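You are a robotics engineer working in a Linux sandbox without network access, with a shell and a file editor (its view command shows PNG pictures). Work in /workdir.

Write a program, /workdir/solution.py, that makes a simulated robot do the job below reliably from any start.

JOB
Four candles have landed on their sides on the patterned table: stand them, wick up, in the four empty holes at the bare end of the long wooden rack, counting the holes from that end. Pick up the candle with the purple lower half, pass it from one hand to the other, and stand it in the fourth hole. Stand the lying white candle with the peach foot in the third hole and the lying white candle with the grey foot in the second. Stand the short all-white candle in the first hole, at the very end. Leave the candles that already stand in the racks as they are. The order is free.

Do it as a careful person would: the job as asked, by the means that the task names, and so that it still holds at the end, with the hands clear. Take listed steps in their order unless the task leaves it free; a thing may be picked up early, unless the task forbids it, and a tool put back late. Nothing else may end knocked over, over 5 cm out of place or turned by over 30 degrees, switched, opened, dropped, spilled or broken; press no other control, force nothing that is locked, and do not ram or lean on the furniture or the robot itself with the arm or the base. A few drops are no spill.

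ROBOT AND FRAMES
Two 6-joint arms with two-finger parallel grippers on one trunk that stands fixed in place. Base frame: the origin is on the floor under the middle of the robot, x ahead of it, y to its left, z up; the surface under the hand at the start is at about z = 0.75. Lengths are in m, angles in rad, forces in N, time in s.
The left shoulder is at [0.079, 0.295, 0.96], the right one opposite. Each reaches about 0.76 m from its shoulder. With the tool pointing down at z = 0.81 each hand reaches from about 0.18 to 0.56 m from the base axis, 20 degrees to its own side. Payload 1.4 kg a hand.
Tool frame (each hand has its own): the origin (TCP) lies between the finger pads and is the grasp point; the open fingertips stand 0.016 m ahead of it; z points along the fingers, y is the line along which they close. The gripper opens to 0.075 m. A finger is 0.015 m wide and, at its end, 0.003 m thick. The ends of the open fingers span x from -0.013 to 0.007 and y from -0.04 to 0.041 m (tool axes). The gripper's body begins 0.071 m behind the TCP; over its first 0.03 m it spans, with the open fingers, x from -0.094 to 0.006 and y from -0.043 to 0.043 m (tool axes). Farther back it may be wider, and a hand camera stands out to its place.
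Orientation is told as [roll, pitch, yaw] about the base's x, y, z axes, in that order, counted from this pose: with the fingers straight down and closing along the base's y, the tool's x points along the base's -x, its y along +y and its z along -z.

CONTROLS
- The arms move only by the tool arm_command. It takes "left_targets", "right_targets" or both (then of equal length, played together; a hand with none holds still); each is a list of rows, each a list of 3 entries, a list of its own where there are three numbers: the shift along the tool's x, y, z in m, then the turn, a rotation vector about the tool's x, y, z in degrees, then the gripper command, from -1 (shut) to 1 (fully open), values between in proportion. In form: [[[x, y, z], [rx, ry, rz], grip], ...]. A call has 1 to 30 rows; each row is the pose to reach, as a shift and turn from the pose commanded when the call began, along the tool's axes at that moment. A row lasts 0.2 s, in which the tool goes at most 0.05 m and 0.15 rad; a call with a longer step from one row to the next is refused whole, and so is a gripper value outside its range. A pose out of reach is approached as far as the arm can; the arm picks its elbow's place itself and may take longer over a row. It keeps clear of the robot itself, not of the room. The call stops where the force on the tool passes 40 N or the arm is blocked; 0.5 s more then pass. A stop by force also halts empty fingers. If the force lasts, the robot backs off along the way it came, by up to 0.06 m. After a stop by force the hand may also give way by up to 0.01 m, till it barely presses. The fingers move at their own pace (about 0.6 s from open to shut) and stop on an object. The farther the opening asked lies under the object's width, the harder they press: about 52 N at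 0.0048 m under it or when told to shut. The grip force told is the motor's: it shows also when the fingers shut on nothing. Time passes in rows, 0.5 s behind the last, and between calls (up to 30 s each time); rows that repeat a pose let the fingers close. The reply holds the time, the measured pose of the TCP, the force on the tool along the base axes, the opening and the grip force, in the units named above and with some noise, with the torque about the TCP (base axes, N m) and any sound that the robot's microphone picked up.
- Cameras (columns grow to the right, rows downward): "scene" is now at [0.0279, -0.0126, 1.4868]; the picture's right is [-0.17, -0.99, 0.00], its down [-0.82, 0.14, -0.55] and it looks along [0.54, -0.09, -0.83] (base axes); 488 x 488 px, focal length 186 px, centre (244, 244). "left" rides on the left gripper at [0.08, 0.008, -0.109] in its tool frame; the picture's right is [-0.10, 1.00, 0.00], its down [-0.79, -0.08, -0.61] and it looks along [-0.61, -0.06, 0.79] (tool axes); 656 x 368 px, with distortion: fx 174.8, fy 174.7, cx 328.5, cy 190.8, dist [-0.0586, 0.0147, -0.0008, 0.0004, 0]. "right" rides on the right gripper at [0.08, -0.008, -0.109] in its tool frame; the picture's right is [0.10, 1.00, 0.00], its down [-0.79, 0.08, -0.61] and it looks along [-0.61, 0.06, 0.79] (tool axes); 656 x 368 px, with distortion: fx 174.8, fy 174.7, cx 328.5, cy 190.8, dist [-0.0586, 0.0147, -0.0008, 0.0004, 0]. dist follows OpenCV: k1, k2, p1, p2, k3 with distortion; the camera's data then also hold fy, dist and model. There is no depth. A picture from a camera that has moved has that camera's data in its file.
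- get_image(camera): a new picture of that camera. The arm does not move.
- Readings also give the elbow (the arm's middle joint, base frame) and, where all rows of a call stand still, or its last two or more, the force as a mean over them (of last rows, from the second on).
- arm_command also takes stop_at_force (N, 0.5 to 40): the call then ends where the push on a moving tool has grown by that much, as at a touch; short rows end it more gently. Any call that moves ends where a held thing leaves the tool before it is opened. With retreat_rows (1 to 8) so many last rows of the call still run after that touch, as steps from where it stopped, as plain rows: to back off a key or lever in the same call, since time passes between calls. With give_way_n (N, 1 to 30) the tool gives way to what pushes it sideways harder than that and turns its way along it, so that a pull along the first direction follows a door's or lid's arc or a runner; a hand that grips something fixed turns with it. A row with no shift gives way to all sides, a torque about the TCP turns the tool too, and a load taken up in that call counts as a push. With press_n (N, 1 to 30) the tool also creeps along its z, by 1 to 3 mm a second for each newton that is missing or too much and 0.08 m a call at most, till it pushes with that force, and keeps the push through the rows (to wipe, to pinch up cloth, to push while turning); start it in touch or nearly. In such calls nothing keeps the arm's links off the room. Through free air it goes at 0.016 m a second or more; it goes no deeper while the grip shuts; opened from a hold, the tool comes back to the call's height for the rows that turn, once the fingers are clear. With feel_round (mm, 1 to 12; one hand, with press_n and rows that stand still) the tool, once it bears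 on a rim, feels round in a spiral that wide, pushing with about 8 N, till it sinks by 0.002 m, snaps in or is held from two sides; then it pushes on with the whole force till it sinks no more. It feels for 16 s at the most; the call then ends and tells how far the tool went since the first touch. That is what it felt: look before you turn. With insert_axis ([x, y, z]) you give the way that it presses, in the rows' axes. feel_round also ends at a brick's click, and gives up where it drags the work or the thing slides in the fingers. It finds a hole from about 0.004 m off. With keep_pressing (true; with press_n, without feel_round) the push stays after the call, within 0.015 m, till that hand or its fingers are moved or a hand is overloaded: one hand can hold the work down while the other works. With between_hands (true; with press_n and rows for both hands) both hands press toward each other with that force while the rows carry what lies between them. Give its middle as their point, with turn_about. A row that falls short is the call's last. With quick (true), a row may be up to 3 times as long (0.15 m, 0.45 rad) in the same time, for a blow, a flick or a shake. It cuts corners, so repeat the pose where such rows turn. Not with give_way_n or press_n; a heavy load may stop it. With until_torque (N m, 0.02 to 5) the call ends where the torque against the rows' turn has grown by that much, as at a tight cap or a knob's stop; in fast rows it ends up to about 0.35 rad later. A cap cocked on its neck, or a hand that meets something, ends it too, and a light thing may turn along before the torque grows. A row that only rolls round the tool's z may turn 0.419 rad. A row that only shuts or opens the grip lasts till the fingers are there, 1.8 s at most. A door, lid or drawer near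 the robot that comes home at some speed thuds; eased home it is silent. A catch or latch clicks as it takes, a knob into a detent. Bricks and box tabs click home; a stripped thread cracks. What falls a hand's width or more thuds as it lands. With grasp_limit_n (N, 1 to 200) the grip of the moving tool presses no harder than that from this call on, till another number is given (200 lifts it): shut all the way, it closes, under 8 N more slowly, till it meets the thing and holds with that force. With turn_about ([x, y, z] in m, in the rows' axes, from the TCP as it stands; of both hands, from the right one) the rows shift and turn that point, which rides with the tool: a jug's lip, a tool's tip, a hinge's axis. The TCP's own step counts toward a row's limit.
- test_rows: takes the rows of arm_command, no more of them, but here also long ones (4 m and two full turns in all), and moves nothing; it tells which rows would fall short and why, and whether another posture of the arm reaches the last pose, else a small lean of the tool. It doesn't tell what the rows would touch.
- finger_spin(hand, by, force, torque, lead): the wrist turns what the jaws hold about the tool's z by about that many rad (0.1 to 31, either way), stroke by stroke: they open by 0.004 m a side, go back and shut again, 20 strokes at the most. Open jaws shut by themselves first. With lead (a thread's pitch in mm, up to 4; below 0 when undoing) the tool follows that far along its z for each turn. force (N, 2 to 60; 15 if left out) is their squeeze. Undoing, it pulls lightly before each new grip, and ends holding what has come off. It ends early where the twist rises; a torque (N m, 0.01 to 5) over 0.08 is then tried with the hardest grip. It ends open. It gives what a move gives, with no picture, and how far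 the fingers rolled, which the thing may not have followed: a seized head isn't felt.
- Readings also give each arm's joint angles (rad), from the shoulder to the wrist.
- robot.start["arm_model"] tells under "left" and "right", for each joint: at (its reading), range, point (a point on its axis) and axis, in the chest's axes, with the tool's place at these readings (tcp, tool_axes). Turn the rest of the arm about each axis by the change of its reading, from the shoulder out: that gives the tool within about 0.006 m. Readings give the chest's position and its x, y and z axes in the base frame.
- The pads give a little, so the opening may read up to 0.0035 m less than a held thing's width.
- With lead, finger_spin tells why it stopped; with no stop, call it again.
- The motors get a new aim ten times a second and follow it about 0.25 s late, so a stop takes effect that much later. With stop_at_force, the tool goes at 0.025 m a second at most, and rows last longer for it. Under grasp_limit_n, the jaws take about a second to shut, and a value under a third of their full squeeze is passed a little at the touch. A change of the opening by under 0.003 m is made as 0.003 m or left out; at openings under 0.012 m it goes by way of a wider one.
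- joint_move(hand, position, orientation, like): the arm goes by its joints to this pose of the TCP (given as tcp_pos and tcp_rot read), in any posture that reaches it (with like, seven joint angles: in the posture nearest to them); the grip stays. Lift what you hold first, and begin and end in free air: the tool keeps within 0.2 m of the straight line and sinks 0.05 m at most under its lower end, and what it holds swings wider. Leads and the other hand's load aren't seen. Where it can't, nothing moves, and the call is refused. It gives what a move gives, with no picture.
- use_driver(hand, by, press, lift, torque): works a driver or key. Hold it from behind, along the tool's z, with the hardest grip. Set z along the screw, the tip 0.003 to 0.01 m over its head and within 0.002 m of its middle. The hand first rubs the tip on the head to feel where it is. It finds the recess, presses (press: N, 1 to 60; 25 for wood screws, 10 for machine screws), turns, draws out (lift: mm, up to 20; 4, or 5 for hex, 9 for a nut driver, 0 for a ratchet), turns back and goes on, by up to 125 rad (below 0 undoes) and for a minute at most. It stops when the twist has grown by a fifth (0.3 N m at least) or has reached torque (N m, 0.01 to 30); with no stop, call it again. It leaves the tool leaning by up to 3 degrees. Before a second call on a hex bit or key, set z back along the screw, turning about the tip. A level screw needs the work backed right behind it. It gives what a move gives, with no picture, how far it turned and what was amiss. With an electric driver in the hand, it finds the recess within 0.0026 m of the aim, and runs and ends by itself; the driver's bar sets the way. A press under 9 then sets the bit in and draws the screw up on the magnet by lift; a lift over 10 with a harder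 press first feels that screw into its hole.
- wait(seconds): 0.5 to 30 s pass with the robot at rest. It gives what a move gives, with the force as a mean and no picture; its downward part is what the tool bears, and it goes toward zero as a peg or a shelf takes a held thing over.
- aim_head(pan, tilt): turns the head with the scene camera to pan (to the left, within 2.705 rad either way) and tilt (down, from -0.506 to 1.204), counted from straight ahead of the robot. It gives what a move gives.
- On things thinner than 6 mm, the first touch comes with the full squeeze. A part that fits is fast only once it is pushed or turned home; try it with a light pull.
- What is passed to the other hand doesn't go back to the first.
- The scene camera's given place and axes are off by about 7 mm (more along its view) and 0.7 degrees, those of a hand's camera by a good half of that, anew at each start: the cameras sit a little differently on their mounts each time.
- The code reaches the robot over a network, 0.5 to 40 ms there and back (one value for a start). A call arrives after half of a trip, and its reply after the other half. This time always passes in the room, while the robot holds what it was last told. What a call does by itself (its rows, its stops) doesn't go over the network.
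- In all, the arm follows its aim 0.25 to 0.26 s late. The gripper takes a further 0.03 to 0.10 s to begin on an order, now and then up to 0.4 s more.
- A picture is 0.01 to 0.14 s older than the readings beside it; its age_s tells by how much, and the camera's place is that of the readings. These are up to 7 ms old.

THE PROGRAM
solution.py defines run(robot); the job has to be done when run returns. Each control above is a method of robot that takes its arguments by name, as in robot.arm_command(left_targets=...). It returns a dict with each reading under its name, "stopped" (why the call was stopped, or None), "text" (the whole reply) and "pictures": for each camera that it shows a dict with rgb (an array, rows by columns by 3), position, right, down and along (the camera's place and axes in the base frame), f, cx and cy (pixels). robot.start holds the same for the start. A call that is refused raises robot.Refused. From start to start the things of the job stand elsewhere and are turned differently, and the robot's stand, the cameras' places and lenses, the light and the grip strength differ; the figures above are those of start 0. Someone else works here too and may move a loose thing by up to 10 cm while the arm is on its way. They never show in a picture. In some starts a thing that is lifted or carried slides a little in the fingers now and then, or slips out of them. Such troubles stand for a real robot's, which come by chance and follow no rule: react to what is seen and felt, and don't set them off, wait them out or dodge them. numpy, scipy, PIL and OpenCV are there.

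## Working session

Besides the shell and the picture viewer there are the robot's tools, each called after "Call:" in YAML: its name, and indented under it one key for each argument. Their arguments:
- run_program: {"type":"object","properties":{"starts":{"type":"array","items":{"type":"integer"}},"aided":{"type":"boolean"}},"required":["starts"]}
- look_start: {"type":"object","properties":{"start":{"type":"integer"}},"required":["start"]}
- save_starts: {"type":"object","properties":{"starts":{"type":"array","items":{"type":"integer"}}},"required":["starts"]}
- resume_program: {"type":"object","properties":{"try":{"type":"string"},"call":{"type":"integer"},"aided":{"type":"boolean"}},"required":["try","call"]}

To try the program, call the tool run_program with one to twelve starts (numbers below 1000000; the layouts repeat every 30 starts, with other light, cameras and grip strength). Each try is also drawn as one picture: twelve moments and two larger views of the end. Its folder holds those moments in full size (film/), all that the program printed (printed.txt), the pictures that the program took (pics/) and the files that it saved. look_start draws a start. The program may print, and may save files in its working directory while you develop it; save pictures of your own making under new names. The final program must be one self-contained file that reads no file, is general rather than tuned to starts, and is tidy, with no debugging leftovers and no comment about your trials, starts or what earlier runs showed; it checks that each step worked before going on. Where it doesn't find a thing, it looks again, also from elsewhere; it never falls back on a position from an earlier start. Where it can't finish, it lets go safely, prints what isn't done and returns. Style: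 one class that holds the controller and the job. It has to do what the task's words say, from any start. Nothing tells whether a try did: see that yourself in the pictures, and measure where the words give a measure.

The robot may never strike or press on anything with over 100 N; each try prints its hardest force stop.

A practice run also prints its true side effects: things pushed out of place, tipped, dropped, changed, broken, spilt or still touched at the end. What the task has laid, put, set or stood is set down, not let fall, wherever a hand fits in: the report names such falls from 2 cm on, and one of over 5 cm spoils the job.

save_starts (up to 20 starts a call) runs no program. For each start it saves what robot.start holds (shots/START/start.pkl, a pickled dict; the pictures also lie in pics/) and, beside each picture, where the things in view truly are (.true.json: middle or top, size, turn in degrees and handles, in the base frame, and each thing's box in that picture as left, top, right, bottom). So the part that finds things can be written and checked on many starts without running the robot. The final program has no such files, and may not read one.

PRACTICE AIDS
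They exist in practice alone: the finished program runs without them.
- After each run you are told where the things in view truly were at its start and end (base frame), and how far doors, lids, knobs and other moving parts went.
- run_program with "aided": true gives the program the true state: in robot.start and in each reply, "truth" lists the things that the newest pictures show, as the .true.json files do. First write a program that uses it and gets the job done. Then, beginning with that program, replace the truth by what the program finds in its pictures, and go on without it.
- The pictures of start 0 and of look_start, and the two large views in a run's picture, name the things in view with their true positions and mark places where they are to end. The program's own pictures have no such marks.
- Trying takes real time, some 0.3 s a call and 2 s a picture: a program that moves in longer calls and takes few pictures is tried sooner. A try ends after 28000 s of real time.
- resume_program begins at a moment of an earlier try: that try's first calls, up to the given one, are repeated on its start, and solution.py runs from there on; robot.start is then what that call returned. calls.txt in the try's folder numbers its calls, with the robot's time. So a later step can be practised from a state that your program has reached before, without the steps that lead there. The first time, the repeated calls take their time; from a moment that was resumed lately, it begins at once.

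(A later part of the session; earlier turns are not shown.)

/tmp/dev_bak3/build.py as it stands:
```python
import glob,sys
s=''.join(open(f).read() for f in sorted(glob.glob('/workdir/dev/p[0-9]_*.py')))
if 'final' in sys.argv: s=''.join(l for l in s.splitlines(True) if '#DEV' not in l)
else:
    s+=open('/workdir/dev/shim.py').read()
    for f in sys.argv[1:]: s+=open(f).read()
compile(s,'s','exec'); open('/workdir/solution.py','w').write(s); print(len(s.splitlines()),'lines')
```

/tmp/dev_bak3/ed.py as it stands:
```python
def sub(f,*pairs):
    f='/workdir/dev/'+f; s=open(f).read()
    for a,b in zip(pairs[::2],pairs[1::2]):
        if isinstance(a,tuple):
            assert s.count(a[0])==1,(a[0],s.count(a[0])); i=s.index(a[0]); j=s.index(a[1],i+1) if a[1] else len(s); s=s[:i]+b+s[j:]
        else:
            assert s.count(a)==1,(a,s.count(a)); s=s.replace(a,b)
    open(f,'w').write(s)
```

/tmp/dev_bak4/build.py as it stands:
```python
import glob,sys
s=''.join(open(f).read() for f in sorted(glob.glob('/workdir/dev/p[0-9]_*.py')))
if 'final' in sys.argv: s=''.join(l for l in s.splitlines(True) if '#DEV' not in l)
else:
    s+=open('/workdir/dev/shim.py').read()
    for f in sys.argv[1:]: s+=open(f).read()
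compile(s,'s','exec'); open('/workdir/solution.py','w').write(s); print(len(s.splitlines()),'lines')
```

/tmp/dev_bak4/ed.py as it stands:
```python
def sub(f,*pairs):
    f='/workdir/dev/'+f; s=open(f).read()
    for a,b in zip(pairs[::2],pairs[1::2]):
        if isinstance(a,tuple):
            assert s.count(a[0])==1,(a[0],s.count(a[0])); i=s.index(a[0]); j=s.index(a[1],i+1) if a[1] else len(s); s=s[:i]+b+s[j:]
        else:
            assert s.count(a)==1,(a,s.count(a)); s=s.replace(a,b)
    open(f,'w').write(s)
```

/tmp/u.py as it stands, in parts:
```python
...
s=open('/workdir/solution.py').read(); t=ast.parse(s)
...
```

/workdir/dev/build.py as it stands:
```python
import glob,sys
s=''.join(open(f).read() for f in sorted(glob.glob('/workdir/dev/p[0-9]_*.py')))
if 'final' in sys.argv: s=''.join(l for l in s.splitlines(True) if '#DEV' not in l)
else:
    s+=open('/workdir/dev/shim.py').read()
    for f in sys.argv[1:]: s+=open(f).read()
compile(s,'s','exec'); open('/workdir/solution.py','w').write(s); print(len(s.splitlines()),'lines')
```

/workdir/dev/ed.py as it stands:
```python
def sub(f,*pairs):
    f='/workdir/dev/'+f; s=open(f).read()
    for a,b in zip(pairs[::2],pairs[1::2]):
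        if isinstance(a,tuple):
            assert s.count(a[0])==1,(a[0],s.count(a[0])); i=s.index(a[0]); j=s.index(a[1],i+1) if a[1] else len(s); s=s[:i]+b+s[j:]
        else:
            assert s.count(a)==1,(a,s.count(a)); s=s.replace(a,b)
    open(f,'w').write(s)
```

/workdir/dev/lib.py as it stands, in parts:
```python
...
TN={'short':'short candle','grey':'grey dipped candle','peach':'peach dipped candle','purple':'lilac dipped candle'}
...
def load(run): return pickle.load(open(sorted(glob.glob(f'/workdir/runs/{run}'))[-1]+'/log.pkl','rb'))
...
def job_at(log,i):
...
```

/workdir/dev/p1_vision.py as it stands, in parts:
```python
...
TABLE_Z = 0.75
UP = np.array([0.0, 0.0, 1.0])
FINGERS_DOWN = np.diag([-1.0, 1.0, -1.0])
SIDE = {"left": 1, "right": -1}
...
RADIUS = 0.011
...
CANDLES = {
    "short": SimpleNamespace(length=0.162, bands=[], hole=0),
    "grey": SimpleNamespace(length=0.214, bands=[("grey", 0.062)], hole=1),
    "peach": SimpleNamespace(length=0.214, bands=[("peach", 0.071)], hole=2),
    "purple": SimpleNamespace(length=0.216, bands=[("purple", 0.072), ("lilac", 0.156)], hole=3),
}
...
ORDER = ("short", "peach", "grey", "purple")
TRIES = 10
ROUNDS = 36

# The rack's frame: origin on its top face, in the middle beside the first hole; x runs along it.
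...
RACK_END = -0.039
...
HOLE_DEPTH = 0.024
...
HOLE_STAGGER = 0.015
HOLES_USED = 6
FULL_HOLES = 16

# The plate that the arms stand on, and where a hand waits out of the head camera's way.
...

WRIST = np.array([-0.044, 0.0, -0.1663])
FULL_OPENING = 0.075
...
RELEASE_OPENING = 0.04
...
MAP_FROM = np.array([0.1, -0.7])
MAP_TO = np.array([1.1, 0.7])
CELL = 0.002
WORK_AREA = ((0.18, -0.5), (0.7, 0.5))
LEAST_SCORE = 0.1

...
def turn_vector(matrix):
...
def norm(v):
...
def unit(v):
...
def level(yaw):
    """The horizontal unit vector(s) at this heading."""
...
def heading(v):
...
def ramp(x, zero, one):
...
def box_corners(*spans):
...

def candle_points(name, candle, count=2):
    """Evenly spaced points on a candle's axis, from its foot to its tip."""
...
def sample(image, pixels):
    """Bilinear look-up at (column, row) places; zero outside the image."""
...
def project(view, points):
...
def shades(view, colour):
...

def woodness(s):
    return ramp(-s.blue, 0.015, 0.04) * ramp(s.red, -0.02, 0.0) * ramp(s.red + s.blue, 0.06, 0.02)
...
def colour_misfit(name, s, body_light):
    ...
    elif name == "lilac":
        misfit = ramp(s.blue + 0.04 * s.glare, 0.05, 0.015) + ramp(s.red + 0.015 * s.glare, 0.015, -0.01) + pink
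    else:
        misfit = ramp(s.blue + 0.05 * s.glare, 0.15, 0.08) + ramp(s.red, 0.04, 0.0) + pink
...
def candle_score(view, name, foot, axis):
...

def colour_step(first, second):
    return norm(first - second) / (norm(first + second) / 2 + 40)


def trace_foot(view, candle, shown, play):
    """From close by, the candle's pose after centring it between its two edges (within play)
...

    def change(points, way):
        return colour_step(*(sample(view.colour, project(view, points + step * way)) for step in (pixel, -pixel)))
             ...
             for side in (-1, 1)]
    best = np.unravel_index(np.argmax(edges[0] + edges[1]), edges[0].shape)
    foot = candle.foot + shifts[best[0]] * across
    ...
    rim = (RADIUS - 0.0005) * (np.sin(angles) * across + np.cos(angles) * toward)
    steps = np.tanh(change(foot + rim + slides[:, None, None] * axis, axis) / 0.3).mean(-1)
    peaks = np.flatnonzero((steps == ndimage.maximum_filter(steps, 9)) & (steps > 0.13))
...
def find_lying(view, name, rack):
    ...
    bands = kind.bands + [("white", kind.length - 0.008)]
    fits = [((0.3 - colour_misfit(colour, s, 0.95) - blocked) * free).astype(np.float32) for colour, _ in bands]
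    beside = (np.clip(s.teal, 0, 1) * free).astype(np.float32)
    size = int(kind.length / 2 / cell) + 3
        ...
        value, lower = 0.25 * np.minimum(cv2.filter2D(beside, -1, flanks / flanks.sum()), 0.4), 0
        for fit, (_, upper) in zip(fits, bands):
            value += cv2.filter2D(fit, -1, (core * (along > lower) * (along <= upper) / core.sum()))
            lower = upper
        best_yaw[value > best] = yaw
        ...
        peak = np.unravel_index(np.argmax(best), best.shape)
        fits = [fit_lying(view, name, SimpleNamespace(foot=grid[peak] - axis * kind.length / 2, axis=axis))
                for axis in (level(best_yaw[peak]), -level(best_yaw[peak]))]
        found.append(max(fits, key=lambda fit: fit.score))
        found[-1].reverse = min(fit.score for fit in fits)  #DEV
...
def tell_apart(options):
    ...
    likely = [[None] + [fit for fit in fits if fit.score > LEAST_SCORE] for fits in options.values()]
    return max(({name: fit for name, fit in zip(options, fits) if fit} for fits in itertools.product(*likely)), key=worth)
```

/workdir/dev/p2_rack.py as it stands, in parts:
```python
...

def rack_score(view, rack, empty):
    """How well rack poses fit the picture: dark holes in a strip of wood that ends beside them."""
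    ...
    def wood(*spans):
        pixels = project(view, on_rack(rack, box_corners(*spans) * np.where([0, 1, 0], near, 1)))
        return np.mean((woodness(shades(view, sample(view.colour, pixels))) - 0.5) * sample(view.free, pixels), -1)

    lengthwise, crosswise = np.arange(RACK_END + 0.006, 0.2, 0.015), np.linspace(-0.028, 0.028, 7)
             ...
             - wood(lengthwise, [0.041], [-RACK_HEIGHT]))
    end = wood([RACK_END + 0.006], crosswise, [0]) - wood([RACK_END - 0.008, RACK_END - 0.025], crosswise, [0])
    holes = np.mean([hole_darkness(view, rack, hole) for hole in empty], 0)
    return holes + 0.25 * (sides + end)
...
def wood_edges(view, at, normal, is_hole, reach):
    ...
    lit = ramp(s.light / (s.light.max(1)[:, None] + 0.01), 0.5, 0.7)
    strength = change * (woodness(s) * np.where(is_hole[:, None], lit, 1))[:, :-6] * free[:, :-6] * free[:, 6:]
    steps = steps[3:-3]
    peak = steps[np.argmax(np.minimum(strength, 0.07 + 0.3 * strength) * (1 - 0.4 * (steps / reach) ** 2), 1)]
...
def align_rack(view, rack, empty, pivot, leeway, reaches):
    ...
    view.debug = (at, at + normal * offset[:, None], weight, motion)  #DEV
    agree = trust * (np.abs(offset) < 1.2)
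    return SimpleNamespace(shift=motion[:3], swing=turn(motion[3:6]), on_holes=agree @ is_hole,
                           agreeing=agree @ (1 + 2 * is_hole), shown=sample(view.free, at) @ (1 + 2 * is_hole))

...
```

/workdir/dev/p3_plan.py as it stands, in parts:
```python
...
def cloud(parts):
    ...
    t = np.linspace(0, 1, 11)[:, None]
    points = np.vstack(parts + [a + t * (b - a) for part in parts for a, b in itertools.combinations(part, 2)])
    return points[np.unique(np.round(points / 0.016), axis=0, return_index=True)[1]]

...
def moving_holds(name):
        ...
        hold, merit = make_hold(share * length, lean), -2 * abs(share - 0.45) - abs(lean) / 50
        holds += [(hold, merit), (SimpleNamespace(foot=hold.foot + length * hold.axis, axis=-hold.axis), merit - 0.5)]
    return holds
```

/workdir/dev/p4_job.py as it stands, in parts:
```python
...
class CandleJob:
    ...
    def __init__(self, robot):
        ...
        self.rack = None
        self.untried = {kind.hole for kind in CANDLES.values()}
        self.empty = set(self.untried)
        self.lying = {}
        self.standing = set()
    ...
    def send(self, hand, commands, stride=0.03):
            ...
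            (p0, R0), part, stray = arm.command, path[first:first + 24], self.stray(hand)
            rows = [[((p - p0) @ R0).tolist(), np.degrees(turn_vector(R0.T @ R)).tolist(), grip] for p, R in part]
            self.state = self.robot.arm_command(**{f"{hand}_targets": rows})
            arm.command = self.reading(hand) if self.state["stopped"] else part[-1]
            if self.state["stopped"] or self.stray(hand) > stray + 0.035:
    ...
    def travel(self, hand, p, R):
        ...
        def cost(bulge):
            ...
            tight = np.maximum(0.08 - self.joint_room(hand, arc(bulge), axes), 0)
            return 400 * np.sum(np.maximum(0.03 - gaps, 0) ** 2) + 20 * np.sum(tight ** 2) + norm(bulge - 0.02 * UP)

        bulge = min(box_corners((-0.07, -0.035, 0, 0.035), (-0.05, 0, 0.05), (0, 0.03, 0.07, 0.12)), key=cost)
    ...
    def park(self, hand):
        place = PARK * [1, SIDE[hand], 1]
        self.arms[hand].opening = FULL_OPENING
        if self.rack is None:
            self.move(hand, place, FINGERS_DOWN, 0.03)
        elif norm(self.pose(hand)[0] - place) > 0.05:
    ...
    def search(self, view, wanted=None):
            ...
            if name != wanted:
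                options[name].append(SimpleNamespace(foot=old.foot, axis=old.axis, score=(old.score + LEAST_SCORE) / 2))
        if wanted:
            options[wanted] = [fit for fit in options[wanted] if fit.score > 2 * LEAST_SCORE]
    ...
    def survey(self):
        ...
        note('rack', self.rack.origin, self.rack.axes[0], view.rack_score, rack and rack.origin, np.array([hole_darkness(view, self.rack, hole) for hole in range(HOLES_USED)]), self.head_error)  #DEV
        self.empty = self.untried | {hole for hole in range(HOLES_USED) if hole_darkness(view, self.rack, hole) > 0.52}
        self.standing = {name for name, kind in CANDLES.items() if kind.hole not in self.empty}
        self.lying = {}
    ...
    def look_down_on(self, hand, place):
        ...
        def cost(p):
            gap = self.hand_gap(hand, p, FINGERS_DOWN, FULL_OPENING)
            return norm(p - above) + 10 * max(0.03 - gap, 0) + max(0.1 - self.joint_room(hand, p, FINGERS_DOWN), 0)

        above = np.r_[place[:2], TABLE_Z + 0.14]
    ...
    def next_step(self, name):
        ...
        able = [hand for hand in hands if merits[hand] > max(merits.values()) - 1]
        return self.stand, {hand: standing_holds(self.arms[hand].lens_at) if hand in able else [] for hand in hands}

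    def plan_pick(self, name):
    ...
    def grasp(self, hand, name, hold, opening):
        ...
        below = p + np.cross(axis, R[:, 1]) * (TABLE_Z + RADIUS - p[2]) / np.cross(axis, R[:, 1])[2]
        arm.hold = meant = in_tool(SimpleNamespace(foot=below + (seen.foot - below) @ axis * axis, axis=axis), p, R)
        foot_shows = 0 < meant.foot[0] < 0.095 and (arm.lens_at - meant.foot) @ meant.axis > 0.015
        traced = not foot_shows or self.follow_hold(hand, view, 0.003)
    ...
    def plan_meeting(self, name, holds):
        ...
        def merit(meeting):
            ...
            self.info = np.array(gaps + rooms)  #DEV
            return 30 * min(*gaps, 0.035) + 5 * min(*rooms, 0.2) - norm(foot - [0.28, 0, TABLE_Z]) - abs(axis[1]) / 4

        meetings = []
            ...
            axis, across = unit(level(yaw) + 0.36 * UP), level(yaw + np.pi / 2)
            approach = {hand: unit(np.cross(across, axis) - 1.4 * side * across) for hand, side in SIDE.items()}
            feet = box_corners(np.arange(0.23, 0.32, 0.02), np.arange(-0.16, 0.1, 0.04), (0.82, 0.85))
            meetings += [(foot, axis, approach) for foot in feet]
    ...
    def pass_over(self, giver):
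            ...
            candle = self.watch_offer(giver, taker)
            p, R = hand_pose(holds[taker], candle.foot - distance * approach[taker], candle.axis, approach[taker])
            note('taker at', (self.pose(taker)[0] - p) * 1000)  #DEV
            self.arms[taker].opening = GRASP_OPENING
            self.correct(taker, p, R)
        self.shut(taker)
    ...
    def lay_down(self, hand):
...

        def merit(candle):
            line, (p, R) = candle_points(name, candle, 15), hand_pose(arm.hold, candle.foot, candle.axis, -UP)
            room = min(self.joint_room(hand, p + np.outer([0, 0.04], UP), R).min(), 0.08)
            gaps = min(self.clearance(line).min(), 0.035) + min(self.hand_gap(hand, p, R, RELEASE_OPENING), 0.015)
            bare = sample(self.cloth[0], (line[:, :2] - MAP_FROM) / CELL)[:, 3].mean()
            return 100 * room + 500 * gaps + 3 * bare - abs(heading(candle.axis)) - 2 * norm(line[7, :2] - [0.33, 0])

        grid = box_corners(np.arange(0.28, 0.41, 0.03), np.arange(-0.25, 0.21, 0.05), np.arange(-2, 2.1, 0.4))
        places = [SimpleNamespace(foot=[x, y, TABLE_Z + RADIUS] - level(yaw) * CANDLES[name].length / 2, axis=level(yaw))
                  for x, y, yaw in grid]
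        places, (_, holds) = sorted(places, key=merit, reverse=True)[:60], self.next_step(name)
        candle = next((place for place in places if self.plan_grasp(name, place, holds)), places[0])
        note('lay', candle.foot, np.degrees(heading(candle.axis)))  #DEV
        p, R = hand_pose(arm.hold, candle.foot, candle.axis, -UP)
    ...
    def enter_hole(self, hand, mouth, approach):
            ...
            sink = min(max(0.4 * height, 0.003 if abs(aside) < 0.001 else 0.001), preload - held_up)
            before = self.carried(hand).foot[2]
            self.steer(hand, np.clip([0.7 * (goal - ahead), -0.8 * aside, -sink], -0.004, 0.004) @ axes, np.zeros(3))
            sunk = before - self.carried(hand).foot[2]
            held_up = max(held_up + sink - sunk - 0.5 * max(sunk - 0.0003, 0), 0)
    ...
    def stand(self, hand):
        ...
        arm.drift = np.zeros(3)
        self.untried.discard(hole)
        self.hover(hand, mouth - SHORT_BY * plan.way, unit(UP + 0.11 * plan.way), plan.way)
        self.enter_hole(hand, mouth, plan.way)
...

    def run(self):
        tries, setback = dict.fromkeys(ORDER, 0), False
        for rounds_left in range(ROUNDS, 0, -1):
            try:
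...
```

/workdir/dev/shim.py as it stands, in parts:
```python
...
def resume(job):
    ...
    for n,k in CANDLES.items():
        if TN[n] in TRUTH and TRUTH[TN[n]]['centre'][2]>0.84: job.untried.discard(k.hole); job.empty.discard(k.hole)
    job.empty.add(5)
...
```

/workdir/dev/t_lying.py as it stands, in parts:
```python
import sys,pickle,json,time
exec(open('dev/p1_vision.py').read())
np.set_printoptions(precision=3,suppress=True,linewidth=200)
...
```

```bash
cd /workdir/dev; cp -r /workdir/dev /tmp/dev_bak5; cat > e.py <<'E'
from ed import sub
sub('p1_vision.py',
'''        misfit = ramp(s.blue + 0.04 * s.glare, 0.05, 0.015) + ramp(s.red + 0.015 * s.glare, 0.015, -0.01) + pink
''','''        misfit = ramp(s.blue + 0.04 * s.glare, 0.05, 0.015) + pink
        misfit = misfit + ramp(s.red + 0.015 * s.glare, 0.015, -0.01)
''',
('    def change(points, way):','    best = np.unravel_index(np.argmax(edges[0]'),
'''    def edge_strength(points, way):
        sides = (sample(view.colour, project(view, points + step * way)) for step in (pixel, -pixel))
        return np.tanh(colour_step(*sides) / 0.3).mean(-1)

    line = candle.foot + toward * RADIUS ** 2 / distance + np.arange(0.003, shown, 0.001)[:, None] * axis
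    shifts, swells = np.arange(-play, play, 0.0002), np.arange(-0.0014, 0.0011, 0.0002)
    flanks = [shifts[:, None] + side * (RADIUS + swells) for side in (-1, 1)]
    edges = [edge_strength(line + flank[..., None, None] * across, across) for flank in flanks]
''',
'''np.tanh(change(foot + rim + slides[:, None, None] * axis, axis) / 0.3).mean(-1)''','''edge_strength(foot + rim + slides[:, None, None] * axis, axis)''',
'''    fits = [((0.3 - colour_misfit(colour, s, 0.95) - blocked) * free).astype(np.float32) for colour, _ in bands]
''','''    likeness = [np.float32((0.3 - colour_misfit(colour, s, 0.95) - blocked) * free) for colour, _ in bands]
''',
'''        for fit, (_, upper) in zip(fits, bands):
            value += cv2.filter2D(fit, -1, (core * (along > lower) * (along <= upper) / core.sum()))
''','''        for alike, (_, upper) in zip(likeness, bands):
            value += cv2.filter2D(alike, -1, core * (along > lower) * (along <= upper) / core.sum())
''',
'''    return max(({name: fit for name, fit in zip(options, fits) if fit} for fits in itertools.product(*likely)), key=worth)
''','''    choices = [{name: fit for name, fit in zip(options, fits) if fit} for fits in itertools.product(*likely)]
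    return max(choices, key=worth)
''',
'''def colour_step(first, second):
    return norm(first - second) / (norm(first + second) / 2 + 40)


''','',
'''def woodness(s):''','''def colour_step(first, second):
    return norm(first - second) / (norm(first + second) / 2 + 40)


def woodness(s):''',
'''def candle_points(''','''def lying_at(name, middle, yaw):
    """The pose of a candle that lies on the table with its middle here and this heading."""
    axis = level(yaw)
    return SimpleNamespace(foot=np.r_[middle[:2], TABLE_Z + RADIUS] - axis * CANDLES[name].length / 2, axis=axis)


def candle_points(''',
'''    axis = level(yaw)
    return SimpleNamespace(foot=np.r_[middle[:2], TABLE_Z + RADIUS] - axis * CANDLES[name].length / 2, axis=axis)
''','''    foot = np.r_[middle[:2], TABLE_Z + RADIUS] - level(yaw) * CANDLES[name].length / 2
    return SimpleNamespace(foot=foot, axis=level(yaw))
''',
'''        fits = [fit_lying(view, name, SimpleNamespace(foot=grid[peak] - axis * kind.length / 2, axis=axis))
                for axis in (level(best_yaw[peak]), -level(best_yaw[peak]))]
''','''        guesses = [lying_at(name, grid[peak], best_yaw[peak] + flip) for flip in (0, np.pi)]
        fits = [fit_lying(view, name, guess) for guess in guesses]
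''',
'''TRIES = 10
ROUNDS = 36
''','''# How often a candle is tried, and how many rounds of surveying and trying there are in all.
TRIES = 10
ROUNDS = 36
''',
'''WRIST = np.array(''','''# The wrist's centre in the tool's frame, and the fingers' openings.
WRIST = np.array(''',
'''CELL = 0.002
WORK_AREA''','''CELL = 0.002
# Where lying candles are sought, and the least score that counts as one.
WORK_AREA''',
'''HOLES_USED = 6
FULL_HOLES = 16
''','''# The holes at the bare end, which serve as landmarks, and the rack's length in holes.
HOLES_USED = 6
FULL_HOLES = 16
''')
sub('p2_rack.py',
'''        return np.mean((woodness(shades(view, sample(view.colour, pixels))) - 0.5) * sample(view.free, pixels), -1)
''','''        wooden = woodness(shades(view, sample(view.colour, pixels)))
        return np.mean((wooden - 0.5) * sample(view.free, pixels), -1)
''',
'''    end = wood([RACK_END + 0.006], crosswise, [0]) - wood([RACK_END - 0.008, RACK_END - 0.025], crosswise, [0])
''','''    end = (wood([RACK_END + 0.006], crosswise, [0])
           - wood([RACK_END - 0.008, RACK_END - 0.025], crosswise, [0]))
''',
'''    strength = change * (woodness(s) * np.where(is_hole[:, None], lit, 1))[:, :-6] * free[:, :-6] * free[:, 6:]
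''','''    wooden = woodness(s) * np.where(is_hole[:, None], lit, 1)
    strength = change * wooden[:, :-6] * free[:, :-6] * free[:, 6:]
''',
'''    agree = trust * (np.abs(offset) < 1.2)
''','''    agree, worth = trust * (np.abs(offset) < 1.2), 1 + 2 * is_hole
''',
'''agreeing=agree @ (1 + 2 * is_hole), shown=sample(view.free, at) @ (1 + 2 * is_hole))''','''agreeing=agree @ worth, shown=sample(view.free, at) @ worth)''')
sub('p3_plan.py',
'''    points = np.vstack(parts + [a + t * (b - a) for part in parts for a, b in itertools.combinations(part, 2)])
''','''    chords = [a + t * (b - a) for part in parts for a, b in itertools.combinations(part, 2)]
    points = np.vstack(parts + chords)
''',
'''        holds += [(hold, merit), (SimpleNamespace(foot=hold.foot + length * hold.axis, axis=-hold.axis), merit - 0.5)]
''','''        reverse = SimpleNamespace(foot=hold.foot + length * hold.axis, axis=-hold.axis)
        holds += [(hold, merit), (reverse, merit - 0.5)]
''')
sub('p4_job.py',
'''            rows = [[((p - p0) @ R0).tolist(), np.degrees(turn_vector(R0.T @ R)).tolist(), grip] for p, R in part]
''','''            rows = [[((p - p0) @ R0).tolist(), np.degrees(turn_vector(R0.T @ R)).tolist(), grip]
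                    for p, R in part]
''',
'''            return 400 * np.sum(np.maximum(0.03 - gaps, 0) ** 2) + 20 * np.sum(tight ** 2) + norm(bulge - 0.02 * UP)
''','''            close = np.maximum(0.03 - gaps, 0)
            return 400 * np.sum(close ** 2) + 20 * np.sum(tight ** 2) + norm(bulge - 0.02 * UP)
''',
'''                options[name].append(SimpleNamespace(foot=old.foot, axis=old.axis, score=(old.score + LEAST_SCORE) / 2))
''','''                faded = (old.score + LEAST_SCORE) / 2
                options[name].append(SimpleNamespace(foot=old.foot, axis=old.axis, score=faded))
''',
'''        self.empty = self.untried | {hole for hole in range(HOLES_USED) if hole_darkness(view, self.rack, hole) > 0.52}
''','''        dark = {hole for hole in range(HOLES_USED) if hole_darkness(view, self.rack, hole) > 0.52}
        self.empty = self.untried | dark
''',
'''            return norm(p - above) + 10 * max(0.03 - gap, 0) + max(0.1 - self.joint_room(hand, p, FINGERS_DOWN), 0)
''','''            room = self.joint_room(hand, p, FINGERS_DOWN)
            return norm(p - above) + 10 * max(0.03 - gap, 0) + max(0.1 - room, 0)
''',
'''        self.arms[hand].opening = FULL_OPENING
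        self.travel(hand, min(above + box_corners(np.arange(-0.2, 0.15, 0.02), [0], (0, 0.05)), key=cost), FINGERS_DOWN)
''','''        nearby = above + box_corners(np.arange(-0.2, 0.15, 0.02), [0], (0, 0.05))
        self.arms[hand].opening = FULL_OPENING
        self.travel(hand, min(nearby, key=cost), FINGERS_DOWN)
''',
'''        return self.stand, {hand: standing_holds(self.arms[hand].lens_at) if hand in able else [] for hand in hands}
''','''        holds = {hand: standing_holds(self.arms[hand].lens_at) if hand in able else [] for hand in hands}
        return self.stand, holds
''',
'''        arm.hold = meant = in_tool(SimpleNamespace(foot=below + (seen.foot - below) @ axis * axis, axis=axis), p, R)
''','''        centred = SimpleNamespace(foot=below + (seen.foot - below) @ axis * axis, axis=axis)
        arm.hold = meant = in_tool(centred, p, R)
''',
'''            return 30 * min(*gaps, 0.035) + 5 * min(*rooms, 0.2) - norm(foot - [0.28, 0, TABLE_Z]) - abs(axis[1]) / 4
''','''            off_centre = norm(foot - [0.28, 0, TABLE_Z]) + abs(axis[1]) / 4
            return 30 * min(*gaps, 0.035) + 5 * min(*rooms, 0.2) - off_centre
''',
'''            approach = {hand: unit(np.cross(across, axis) - 1.4 * side * across) for hand, side in SIDE.items()}
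''','''            approach = {hand: unit(np.cross(across, axis) - 1.4 * SIDE[hand] * across) for hand in SIDE}
''',
'''            p, R = hand_pose(holds[taker], candle.foot - distance * approach[taker], candle.axis, approach[taker])
''','''            p, R = hand_pose(holds[taker], candle.foot, candle.axis, approach[taker])
''','''            self.correct(taker, p, R)''','''            self.correct(taker, p - distance * approach[taker], R)''',
('        def merit(candle):\n            line, (p, R)','        places, (_, holds)'),
'''        def merit(candle):
            line = candle_points(name, candle, 15)
            p, R = hand_pose(arm.hold, candle.foot, candle.axis, -UP)
            room = min(self.joint_room(hand, p + np.outer([0, 0.04], UP), R).min(), 0.08)
            candle_gap = min(self.clearance(line).min(), 0.035)
            hand_gap = min(self.hand_gap(hand, p, R, RELEASE_OPENING), 0.015)
            bare = sample(self.cloth[0], (line[:, :2] - MAP_FROM) / CELL)[:, 3].mean()
            off_centre = abs(heading(candle.axis)) + 2 * norm(line[7, :2] - [0.33, 0])
            return 100 * room + 500 * (candle_gap + hand_gap) + 3 * bare - off_centre

        grid = box_corners(np.arange(0.28, 0.41, 0.03), np.arange(-0.25, 0.21, 0.05), np.arange(-2, 2.1, 0.4))
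        places = [lying_at(name, (x, y), yaw) for x, y, yaw in grid]
''',
'''            before = self.carried(hand).foot[2]
            self.steer(hand, np.clip([0.7 * (goal - ahead), -0.8 * aside, -sink], -0.004, 0.004) @ axes, np.zeros(3))
''','''            step = np.clip([0.7 * (goal - ahead), -0.8 * aside, -sink], -0.004, 0.004)
            before = self.carried(hand).foot[2]
            self.steer(hand, step @ axes, np.zeros(3))
''',
'''    def run(self):
''','''    def run(self):
        """Takes one step a round; the last few rounds are kept for putting down and drawing back."""
''')
E
python e.py; cd ..; python dev/build.py final; awk 'length>110 {print NR": "length": "$0}' solution.py; python /tmp/u.py; sed -n '/^class CandleJob/,$p' solution.py | sed -n '225,330p'
```

```text
1480 lines
1120: 112:         candle = trace_foot(view, self.carried(hand), np.clip(grip_height(arm.hold) - 0.015, 0.01, 0.045), play)
unused def __init__

    def survey(self):
        """With both hands parked, finds the cloth, the rack and the candles from the head."""
        for hand in SIDE:
            self.park(hand)
        self.rack = self.rack or self.find_the_rack()
        view = self.picture("scene")
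        view.p = view.p - self.head_error
        rack = self.empty and find_rack(view, self.empty, [round(np.linalg.det(self.rack.axes))])
        if rack and norm(rack.origin - self.rack.origin) > 0.003 and (
                rack_score(view, rack, self.empty) > rack_score(view, self.rack, self.empty) + 0.1):
            self.rack = rack
        dark = {hole for hole in range(HOLES_USED) if hole_darkness(view, self.rack, hole) > 0.52}
        self.empty = self.untried | dark
        self.standing = {name for name, kind in CANDLES.items() if kind.hole not in self.empty}
        self.lying = {}
        self.search(view)
        for name, candle in self.lying.items():
            hide(view, candle_hull(candle, CANDLES[name].length), 0)
        self.cloth = map_cloth(view)

    def look_down_on(self, hand, place):
        """The hand's view from well above a place on the table."""
        def cost(p):
            gap = self.hand_gap(hand, p, FINGERS_DOWN, FULL_OPENING)
            room = self.joint_room(hand, p, FINGERS_DOWN)
            return norm(p - above) + 10 * max(0.03 - gap, 0) + max(0.1 - room, 0)

        above = np.r_[place[:2], TABLE_Z + 0.14]
        nearby = above + box_corners(np.arange(-0.2, 0.15, 0.02), [0], (0, 0.05))
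        self.arms[hand].opening = FULL_OPENING
        self.travel(hand, min(nearby, key=cost), FINGERS_DOWN)
        return self.look(hand)

    def follow_hold(self, hand, view, play=0.001):
        """Measures anew where the candle's foot is, as it may have slid in the fingers."""
        arm = self.arms[hand]
        candle = trace_foot(view, self.carried(hand), np.clip(grip_height(arm.hold) - 0.015, 0.01, 0.045), play)
        if candle:
            arm.hold = in_tool(candle, *self.pose(hand))
        return candle

    def look_at_rack(self, hand, view, spreads):
        """Registers the view on the rack, past the carried candle; tells whether that worked."""
        candle = self.carried(hand)
        hide(view, candle_hull(candle, 0.1), 1)
        found = any(register_on_rack(view, self.rack, self.empty, candle.foot, spread) for spread in spreads)
        if found:
            self.trust(hand, view)
            self.arms[hand].drift += self.carried(hand).foot - candle.foot
        return found

    # ---- picking up

    def plan_grasp(self, name, candle, holds, opening=GRASP_OPENING):
        """The best of each hand's holds for a candle that lies so, but none where two grasps have
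        just failed; or None. Barely open, the fingers may wedge other lying candles aside."""
        plans = []
        for hand in holds:
            for hold, merit in holds[hand]:
                p, R = hand_pose(hold, candle.foot, candle.axis, -UP)
                if sum(norm(p - place) < 0.01 for place in self.failed_grasps) > 1:
                    continue
                room = self.joint_room(hand, p + np.outer([-0.01, 0.04], UP), R).min()
                way_down = hand, p + np.outer([0, 0.04], UP), R, opening
                gap = self.hand_gap(*way_down, ignore=[name])
                firm_gap = self.hand_gap(*way_down, ignore=self.lying) if opening == WEDGE_OPENING else gap
                if room > 0.03 and firm_gap > 0.003:
                    merit += 3 * min(room, 0.1) + 100 * min(gap, 0.008) + 0.2 * room + SIDE[hand] * p[1]
                    plans.append(SimpleNamespace(hand=hand, hold=hold, opening=opening, place=p, merit=merit))
        return max(plans, key=lambda plan: plan.merit, default=None)

    def next_step(self, name):
        """What has to be done with a candle once it is picked up, and each hand's holds for that."""
        if name == "purple" and not self.receiver:
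            return self.pass_over, {hand: passing_holds() for hand in SIDE}
        hands = [self.receiver] if name == "purple" else SIDE
        mouth = hole_mouth(self.rack, CANDLES[name].hole)
        merits = {hand: self.plan_approach(hand, make_hold(0.08, 21), mouth).merit for hand in hands}
        able = [hand for hand in hands if merits[hand] > max(merits.values()) - 1]
        holds = {hand: standing_holds(self.arms[hand].lens_at) if hand in able else [] for hand in hands}
        return self.stand, holds

    def plan_pick(self, name):
        """How to pick a candle up and what to do with it; one that lies awkwardly is only laid
        better. None if it isn't found or no hand can get at it."""
        step, holds = self.next_step(name)
        choices = (step, holds), (self.lay_down, dict.fromkeys(holds, moving_holds(name)))
        for opening, (action, holds) in itertools.product((GRASP_OPENING, WEDGE_OPENING), choices):
            plan = name in self.lying and self.plan_grasp(name, self.lying[name], holds, opening)
            if plan:
                plan.action = action
                return plan
        return None

    def handle(self, name):
        """Has a hand look at a candle from above, pick it up and take its next step. Where the
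        candle isn't seen, the hands look from other places."""
        lookouts = [(hand, np.array([0.28, side * y])) for hand, side in SIDE.items() for y in (0.05, 0.28)]
        looked = set()
        for _ in range(8):
            plan = self.plan_pick(name)
            if plan and plan.hand in looked:
                self.park(OTHER[plan.hand])
                self.failed_grasps.append(plan.place)
                self.grasp(plan.hand, name, plan.hold, plan.opening)
```

```bash
cd /workdir/dev; cat > e.py <<'E'
from ed import sub
sub('p4_job.py',
'''        candle = trace_foot(view, self.carried(hand), np.clip(grip_height(arm.hold) - 0.015, 0.01, 0.045), play)
''','''        shown = np.clip(grip_height(arm.hold) - 0.015, 0.01, 0.045)
        candle = trace_foot(view, self.carried(hand), shown, play)
''')
E
python e.py; cat > /tmp/d.py <<'E'
import glob,re,numpy as np
np.set_printoptions(precision=2,suppress=True)
first=[];last=[];allv=[]
for f in sorted(glob.glob('/workdir/runs/0[12]*/notes.txt')):
    if int(f.split('/')[-2][:3])<14: continue
    rows=[[float(x) for x in m.split()] for l in open(f) if ' rack [' in l for m in re.findall(r'\[([^\]]*)\]',l) if len(m.split())==6]
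    if len(rows)>4: first.append(rows[0]); last.append(rows[-1]); allv+=rows
first,last,allv=map(np.array,(first,last,allv))
print(len(first),'first min',first.min(0),'max',first.max(0))
for h in range(6):
    v=allv[:,h]; print(h,np.sort(v[v<0.52])[-4:],np.sort(v[v>0.52])[:4])
E
python /tmp/d.py
```

```text
51 first min [0.21 0.39 0.25 0.61 0.11 0.61] max [0.77 0.79 0.79 0.81 0.28 0.83]
0 [0.32 0.33 0.33 0.33] [0.58 0.59 0.59 0.59]
1 [0.44 0.44 0.45 0.46] [0.56 0.59 0.6  0.61]
2 [0.32 0.33 0.33 0.35] [0.59 0.6  0.6  0.6 ]
3 [0.46 0.46 0.46 0.47] [0.59 0.59 0.6  0.61]
4 [0.3  0.3  0.3  0.31] []
5 [] [0.61 0.61 0.61 0.61]
```

```bash
cd /workdir/dev; cat > t_st.py <<'E'
exec(open('/workdir/dev/lib.py').read())
import multiprocessing as mp
cv2.setNumThreads(1)
def standing_score(view,name,mouth):
    axes=unit(UP+box_corners(*[np.arange(-0.14,0.15,0.02)]*2,[0]))
    return max(candle_score(view,name,mouth+[0,dy,0]-HOLE_DEPTH*axes,axes).max() for dy in (-0.002,0,0.002))
def one(run):
    try: log=load(run)
    except Exception: return []
    o=[]; first=None
    for i,e in enumerate(log):
        if e['cam']!='scene' or e['job']['rack'] is None: continue
        j=job_at(log,i); v=j.picture('scene'); v.p=v.p-j.head_error; rack=log[min(i+1,len(log)-1)]['job']['rack']
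        d=np.array([hole_darkness(v,rack,h) for h in range(6)]); first=d if first is None else first
        T={t['name']:t for t in e['truth']}
        for n,k in CANDLES.items():
            if TN[n] not in T: continue
            o.append((k.hole,T[TN[n]]['centre'][2]>0.84,d[k.hole],d[k.hole]/first[k.hole] if first[k.hole]>0.52 else 0,d[k.hole]/d[5],standing_score(v,n,hole_mouth(rack,k.hole))))
    return o
if __name__=='__main__':
    R=np.array(sum(mp.Pool(2).map(one,[os.path.basename(d) for a in sys.argv[1:] for d in sorted(glob.glob('/workdir/runs/'+a))]),[]))
    for h in range(4):
        for st in (0,1):
            a=R[(R[:,0]==h)&(R[:,1]==st)][:,2:]; print(h,st,len(a),*[np.percentile(c,[0,50,100]).round(2) for c in a.T])
E
time python t_st.py '01[578]*' '02*'
```

```text
0 0 107 [0.58 0.69 0.77] [0.99 1.   1.02] [0.87 0.96 1.07] [-0.47 -0.37 -0.19]
0 1 219 [0.09 0.24 0.33] [0.   0.34 0.47] [0.13 0.33 0.45] [-0.13  0.09  0.21]
1 0 179 [0.56 0.71 0.8 ] [0.82 1.   1.04] [0.82 0.99 1.05] [-0.59 -0.45 -0.25]
1 1 147 [0.25 0.4  0.46] [0.   0.55 0.65] [0.37 0.55 0.65] [-0.01  0.21  0.26]
2 0 178 [0.59 0.7  0.79] [0.93 1.   1.05] [0.86 0.96 1.03] [-0.35 -0.27 -0.16]
2 1 148 [0.18 0.26 0.33] [0.   0.38 0.53] [0.26 0.36 0.52] [0.19 0.33 0.38]
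3 0 236 [0.59 0.74 0.81] [0.87 1.   1.04] [0.86 1.   1.06] [-0.67 -0.63 -0.59]
3 1 90 [0.31 0.38 0.47] [0.42 0.54 0.62] [0.41 0.54 0.64] [0.11 0.2  0.27]
real	0m42.388s
user	1m15.616s
sys	0m3.373s
```

```bash
cd /workdir/dev; cat > e.py <<'E'
from ed import sub
sub('p2_rack.py',
'''def rack_score(''','''def stands_in_hole(view, rack, name):
    """Whether the candle shows above its hole, and that hole is no longer dark."""
    hole, leans = CANDLES[name].hole, np.arange(-0.14, 0.15, 0.02)
    axes = unit(UP + box_corners(leans, leans, [0]))
    feet = hole_mouth(rack, hole) - HOLE_DEPTH * axes
    score = np.max([candle_score(view, name, feet + off * rack.axes[0], axes) for off in (-0.002, 0, 0.002)])
    view.stands = hole_darkness(view, rack, hole) - score / 2  #DEV
    return hole_darkness(view, rack, hole) - score / 2 < 0.57


def rack_score(''')
sub('p4_job.py',
('        dark = {hole for hole','        self.lying = {}\n        self.search'),
'''        self.standing = {name for name in self.tried if stands_in_hole(view, self.rack, name)}
        self.empty = {kind.hole for name, kind in CANDLES.items() if name not in self.standing}
        self.empty |= {hole for hole in SPARE_HOLES if hole_darkness(view, self.rack, hole) > 0.46}
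''',
'''        self.untried = {kind.hole for kind in CANDLES.values()}
        self.empty = set(self.untried)
''','''        self.empty = {kind.hole for kind in CANDLES.values()}
        self.tried = set()
''',
'''        self.untried.discard(hole)
''','''        self.tried.add(arm.carries)
''')
sub('p1_vision.py','''FULL_HOLES = 16
''','''FULL_HOLES = 16
SPARE_HOLES = range(len(CANDLES), HOLES_USED)
''')
sub('shim.py','job.untried.discard(k.hole)','job.tried.add(n)')
sub('t_st.py','standing_score(v,n,hole_mouth(rack,k.hole))','(stands_in_hole(v,rack,n),v.stands)[1]')
E
python e.py; python t_st.py '01[578]*' '02*' | awk '{print $1,$2,$3,$(NF-2),$(NF-1),$NF}'; cd ..; python dev/build.py final; awk 'length>110 {print NR": "length": "$0}' solution.py; python /tmp/u.py; python dev/build.py
```

```text
0 0 107 0.88 1. ]
0 1 219 [0.11 0.19 0.29]
1 0 179 [0.7 0.95 1.08]
1 1 147 [0.22 0.29 0.35]
2 0 178 [0.68 0.84 0.96]
2 1 148 [0.03 0.09 0.17]
3 0 236 [0.9 1.06 1.14]
3 1 90 [0.2 0.28 0.36]
1491 lines
unused def __init__
1575 lines
```

```bash
cd /workdir; sed -i 's|- score / 2 < 0.57|- score / 2 < 0.52|' dev/p2_rack.py; python dev/build.py
```

```text
1575 lines
```

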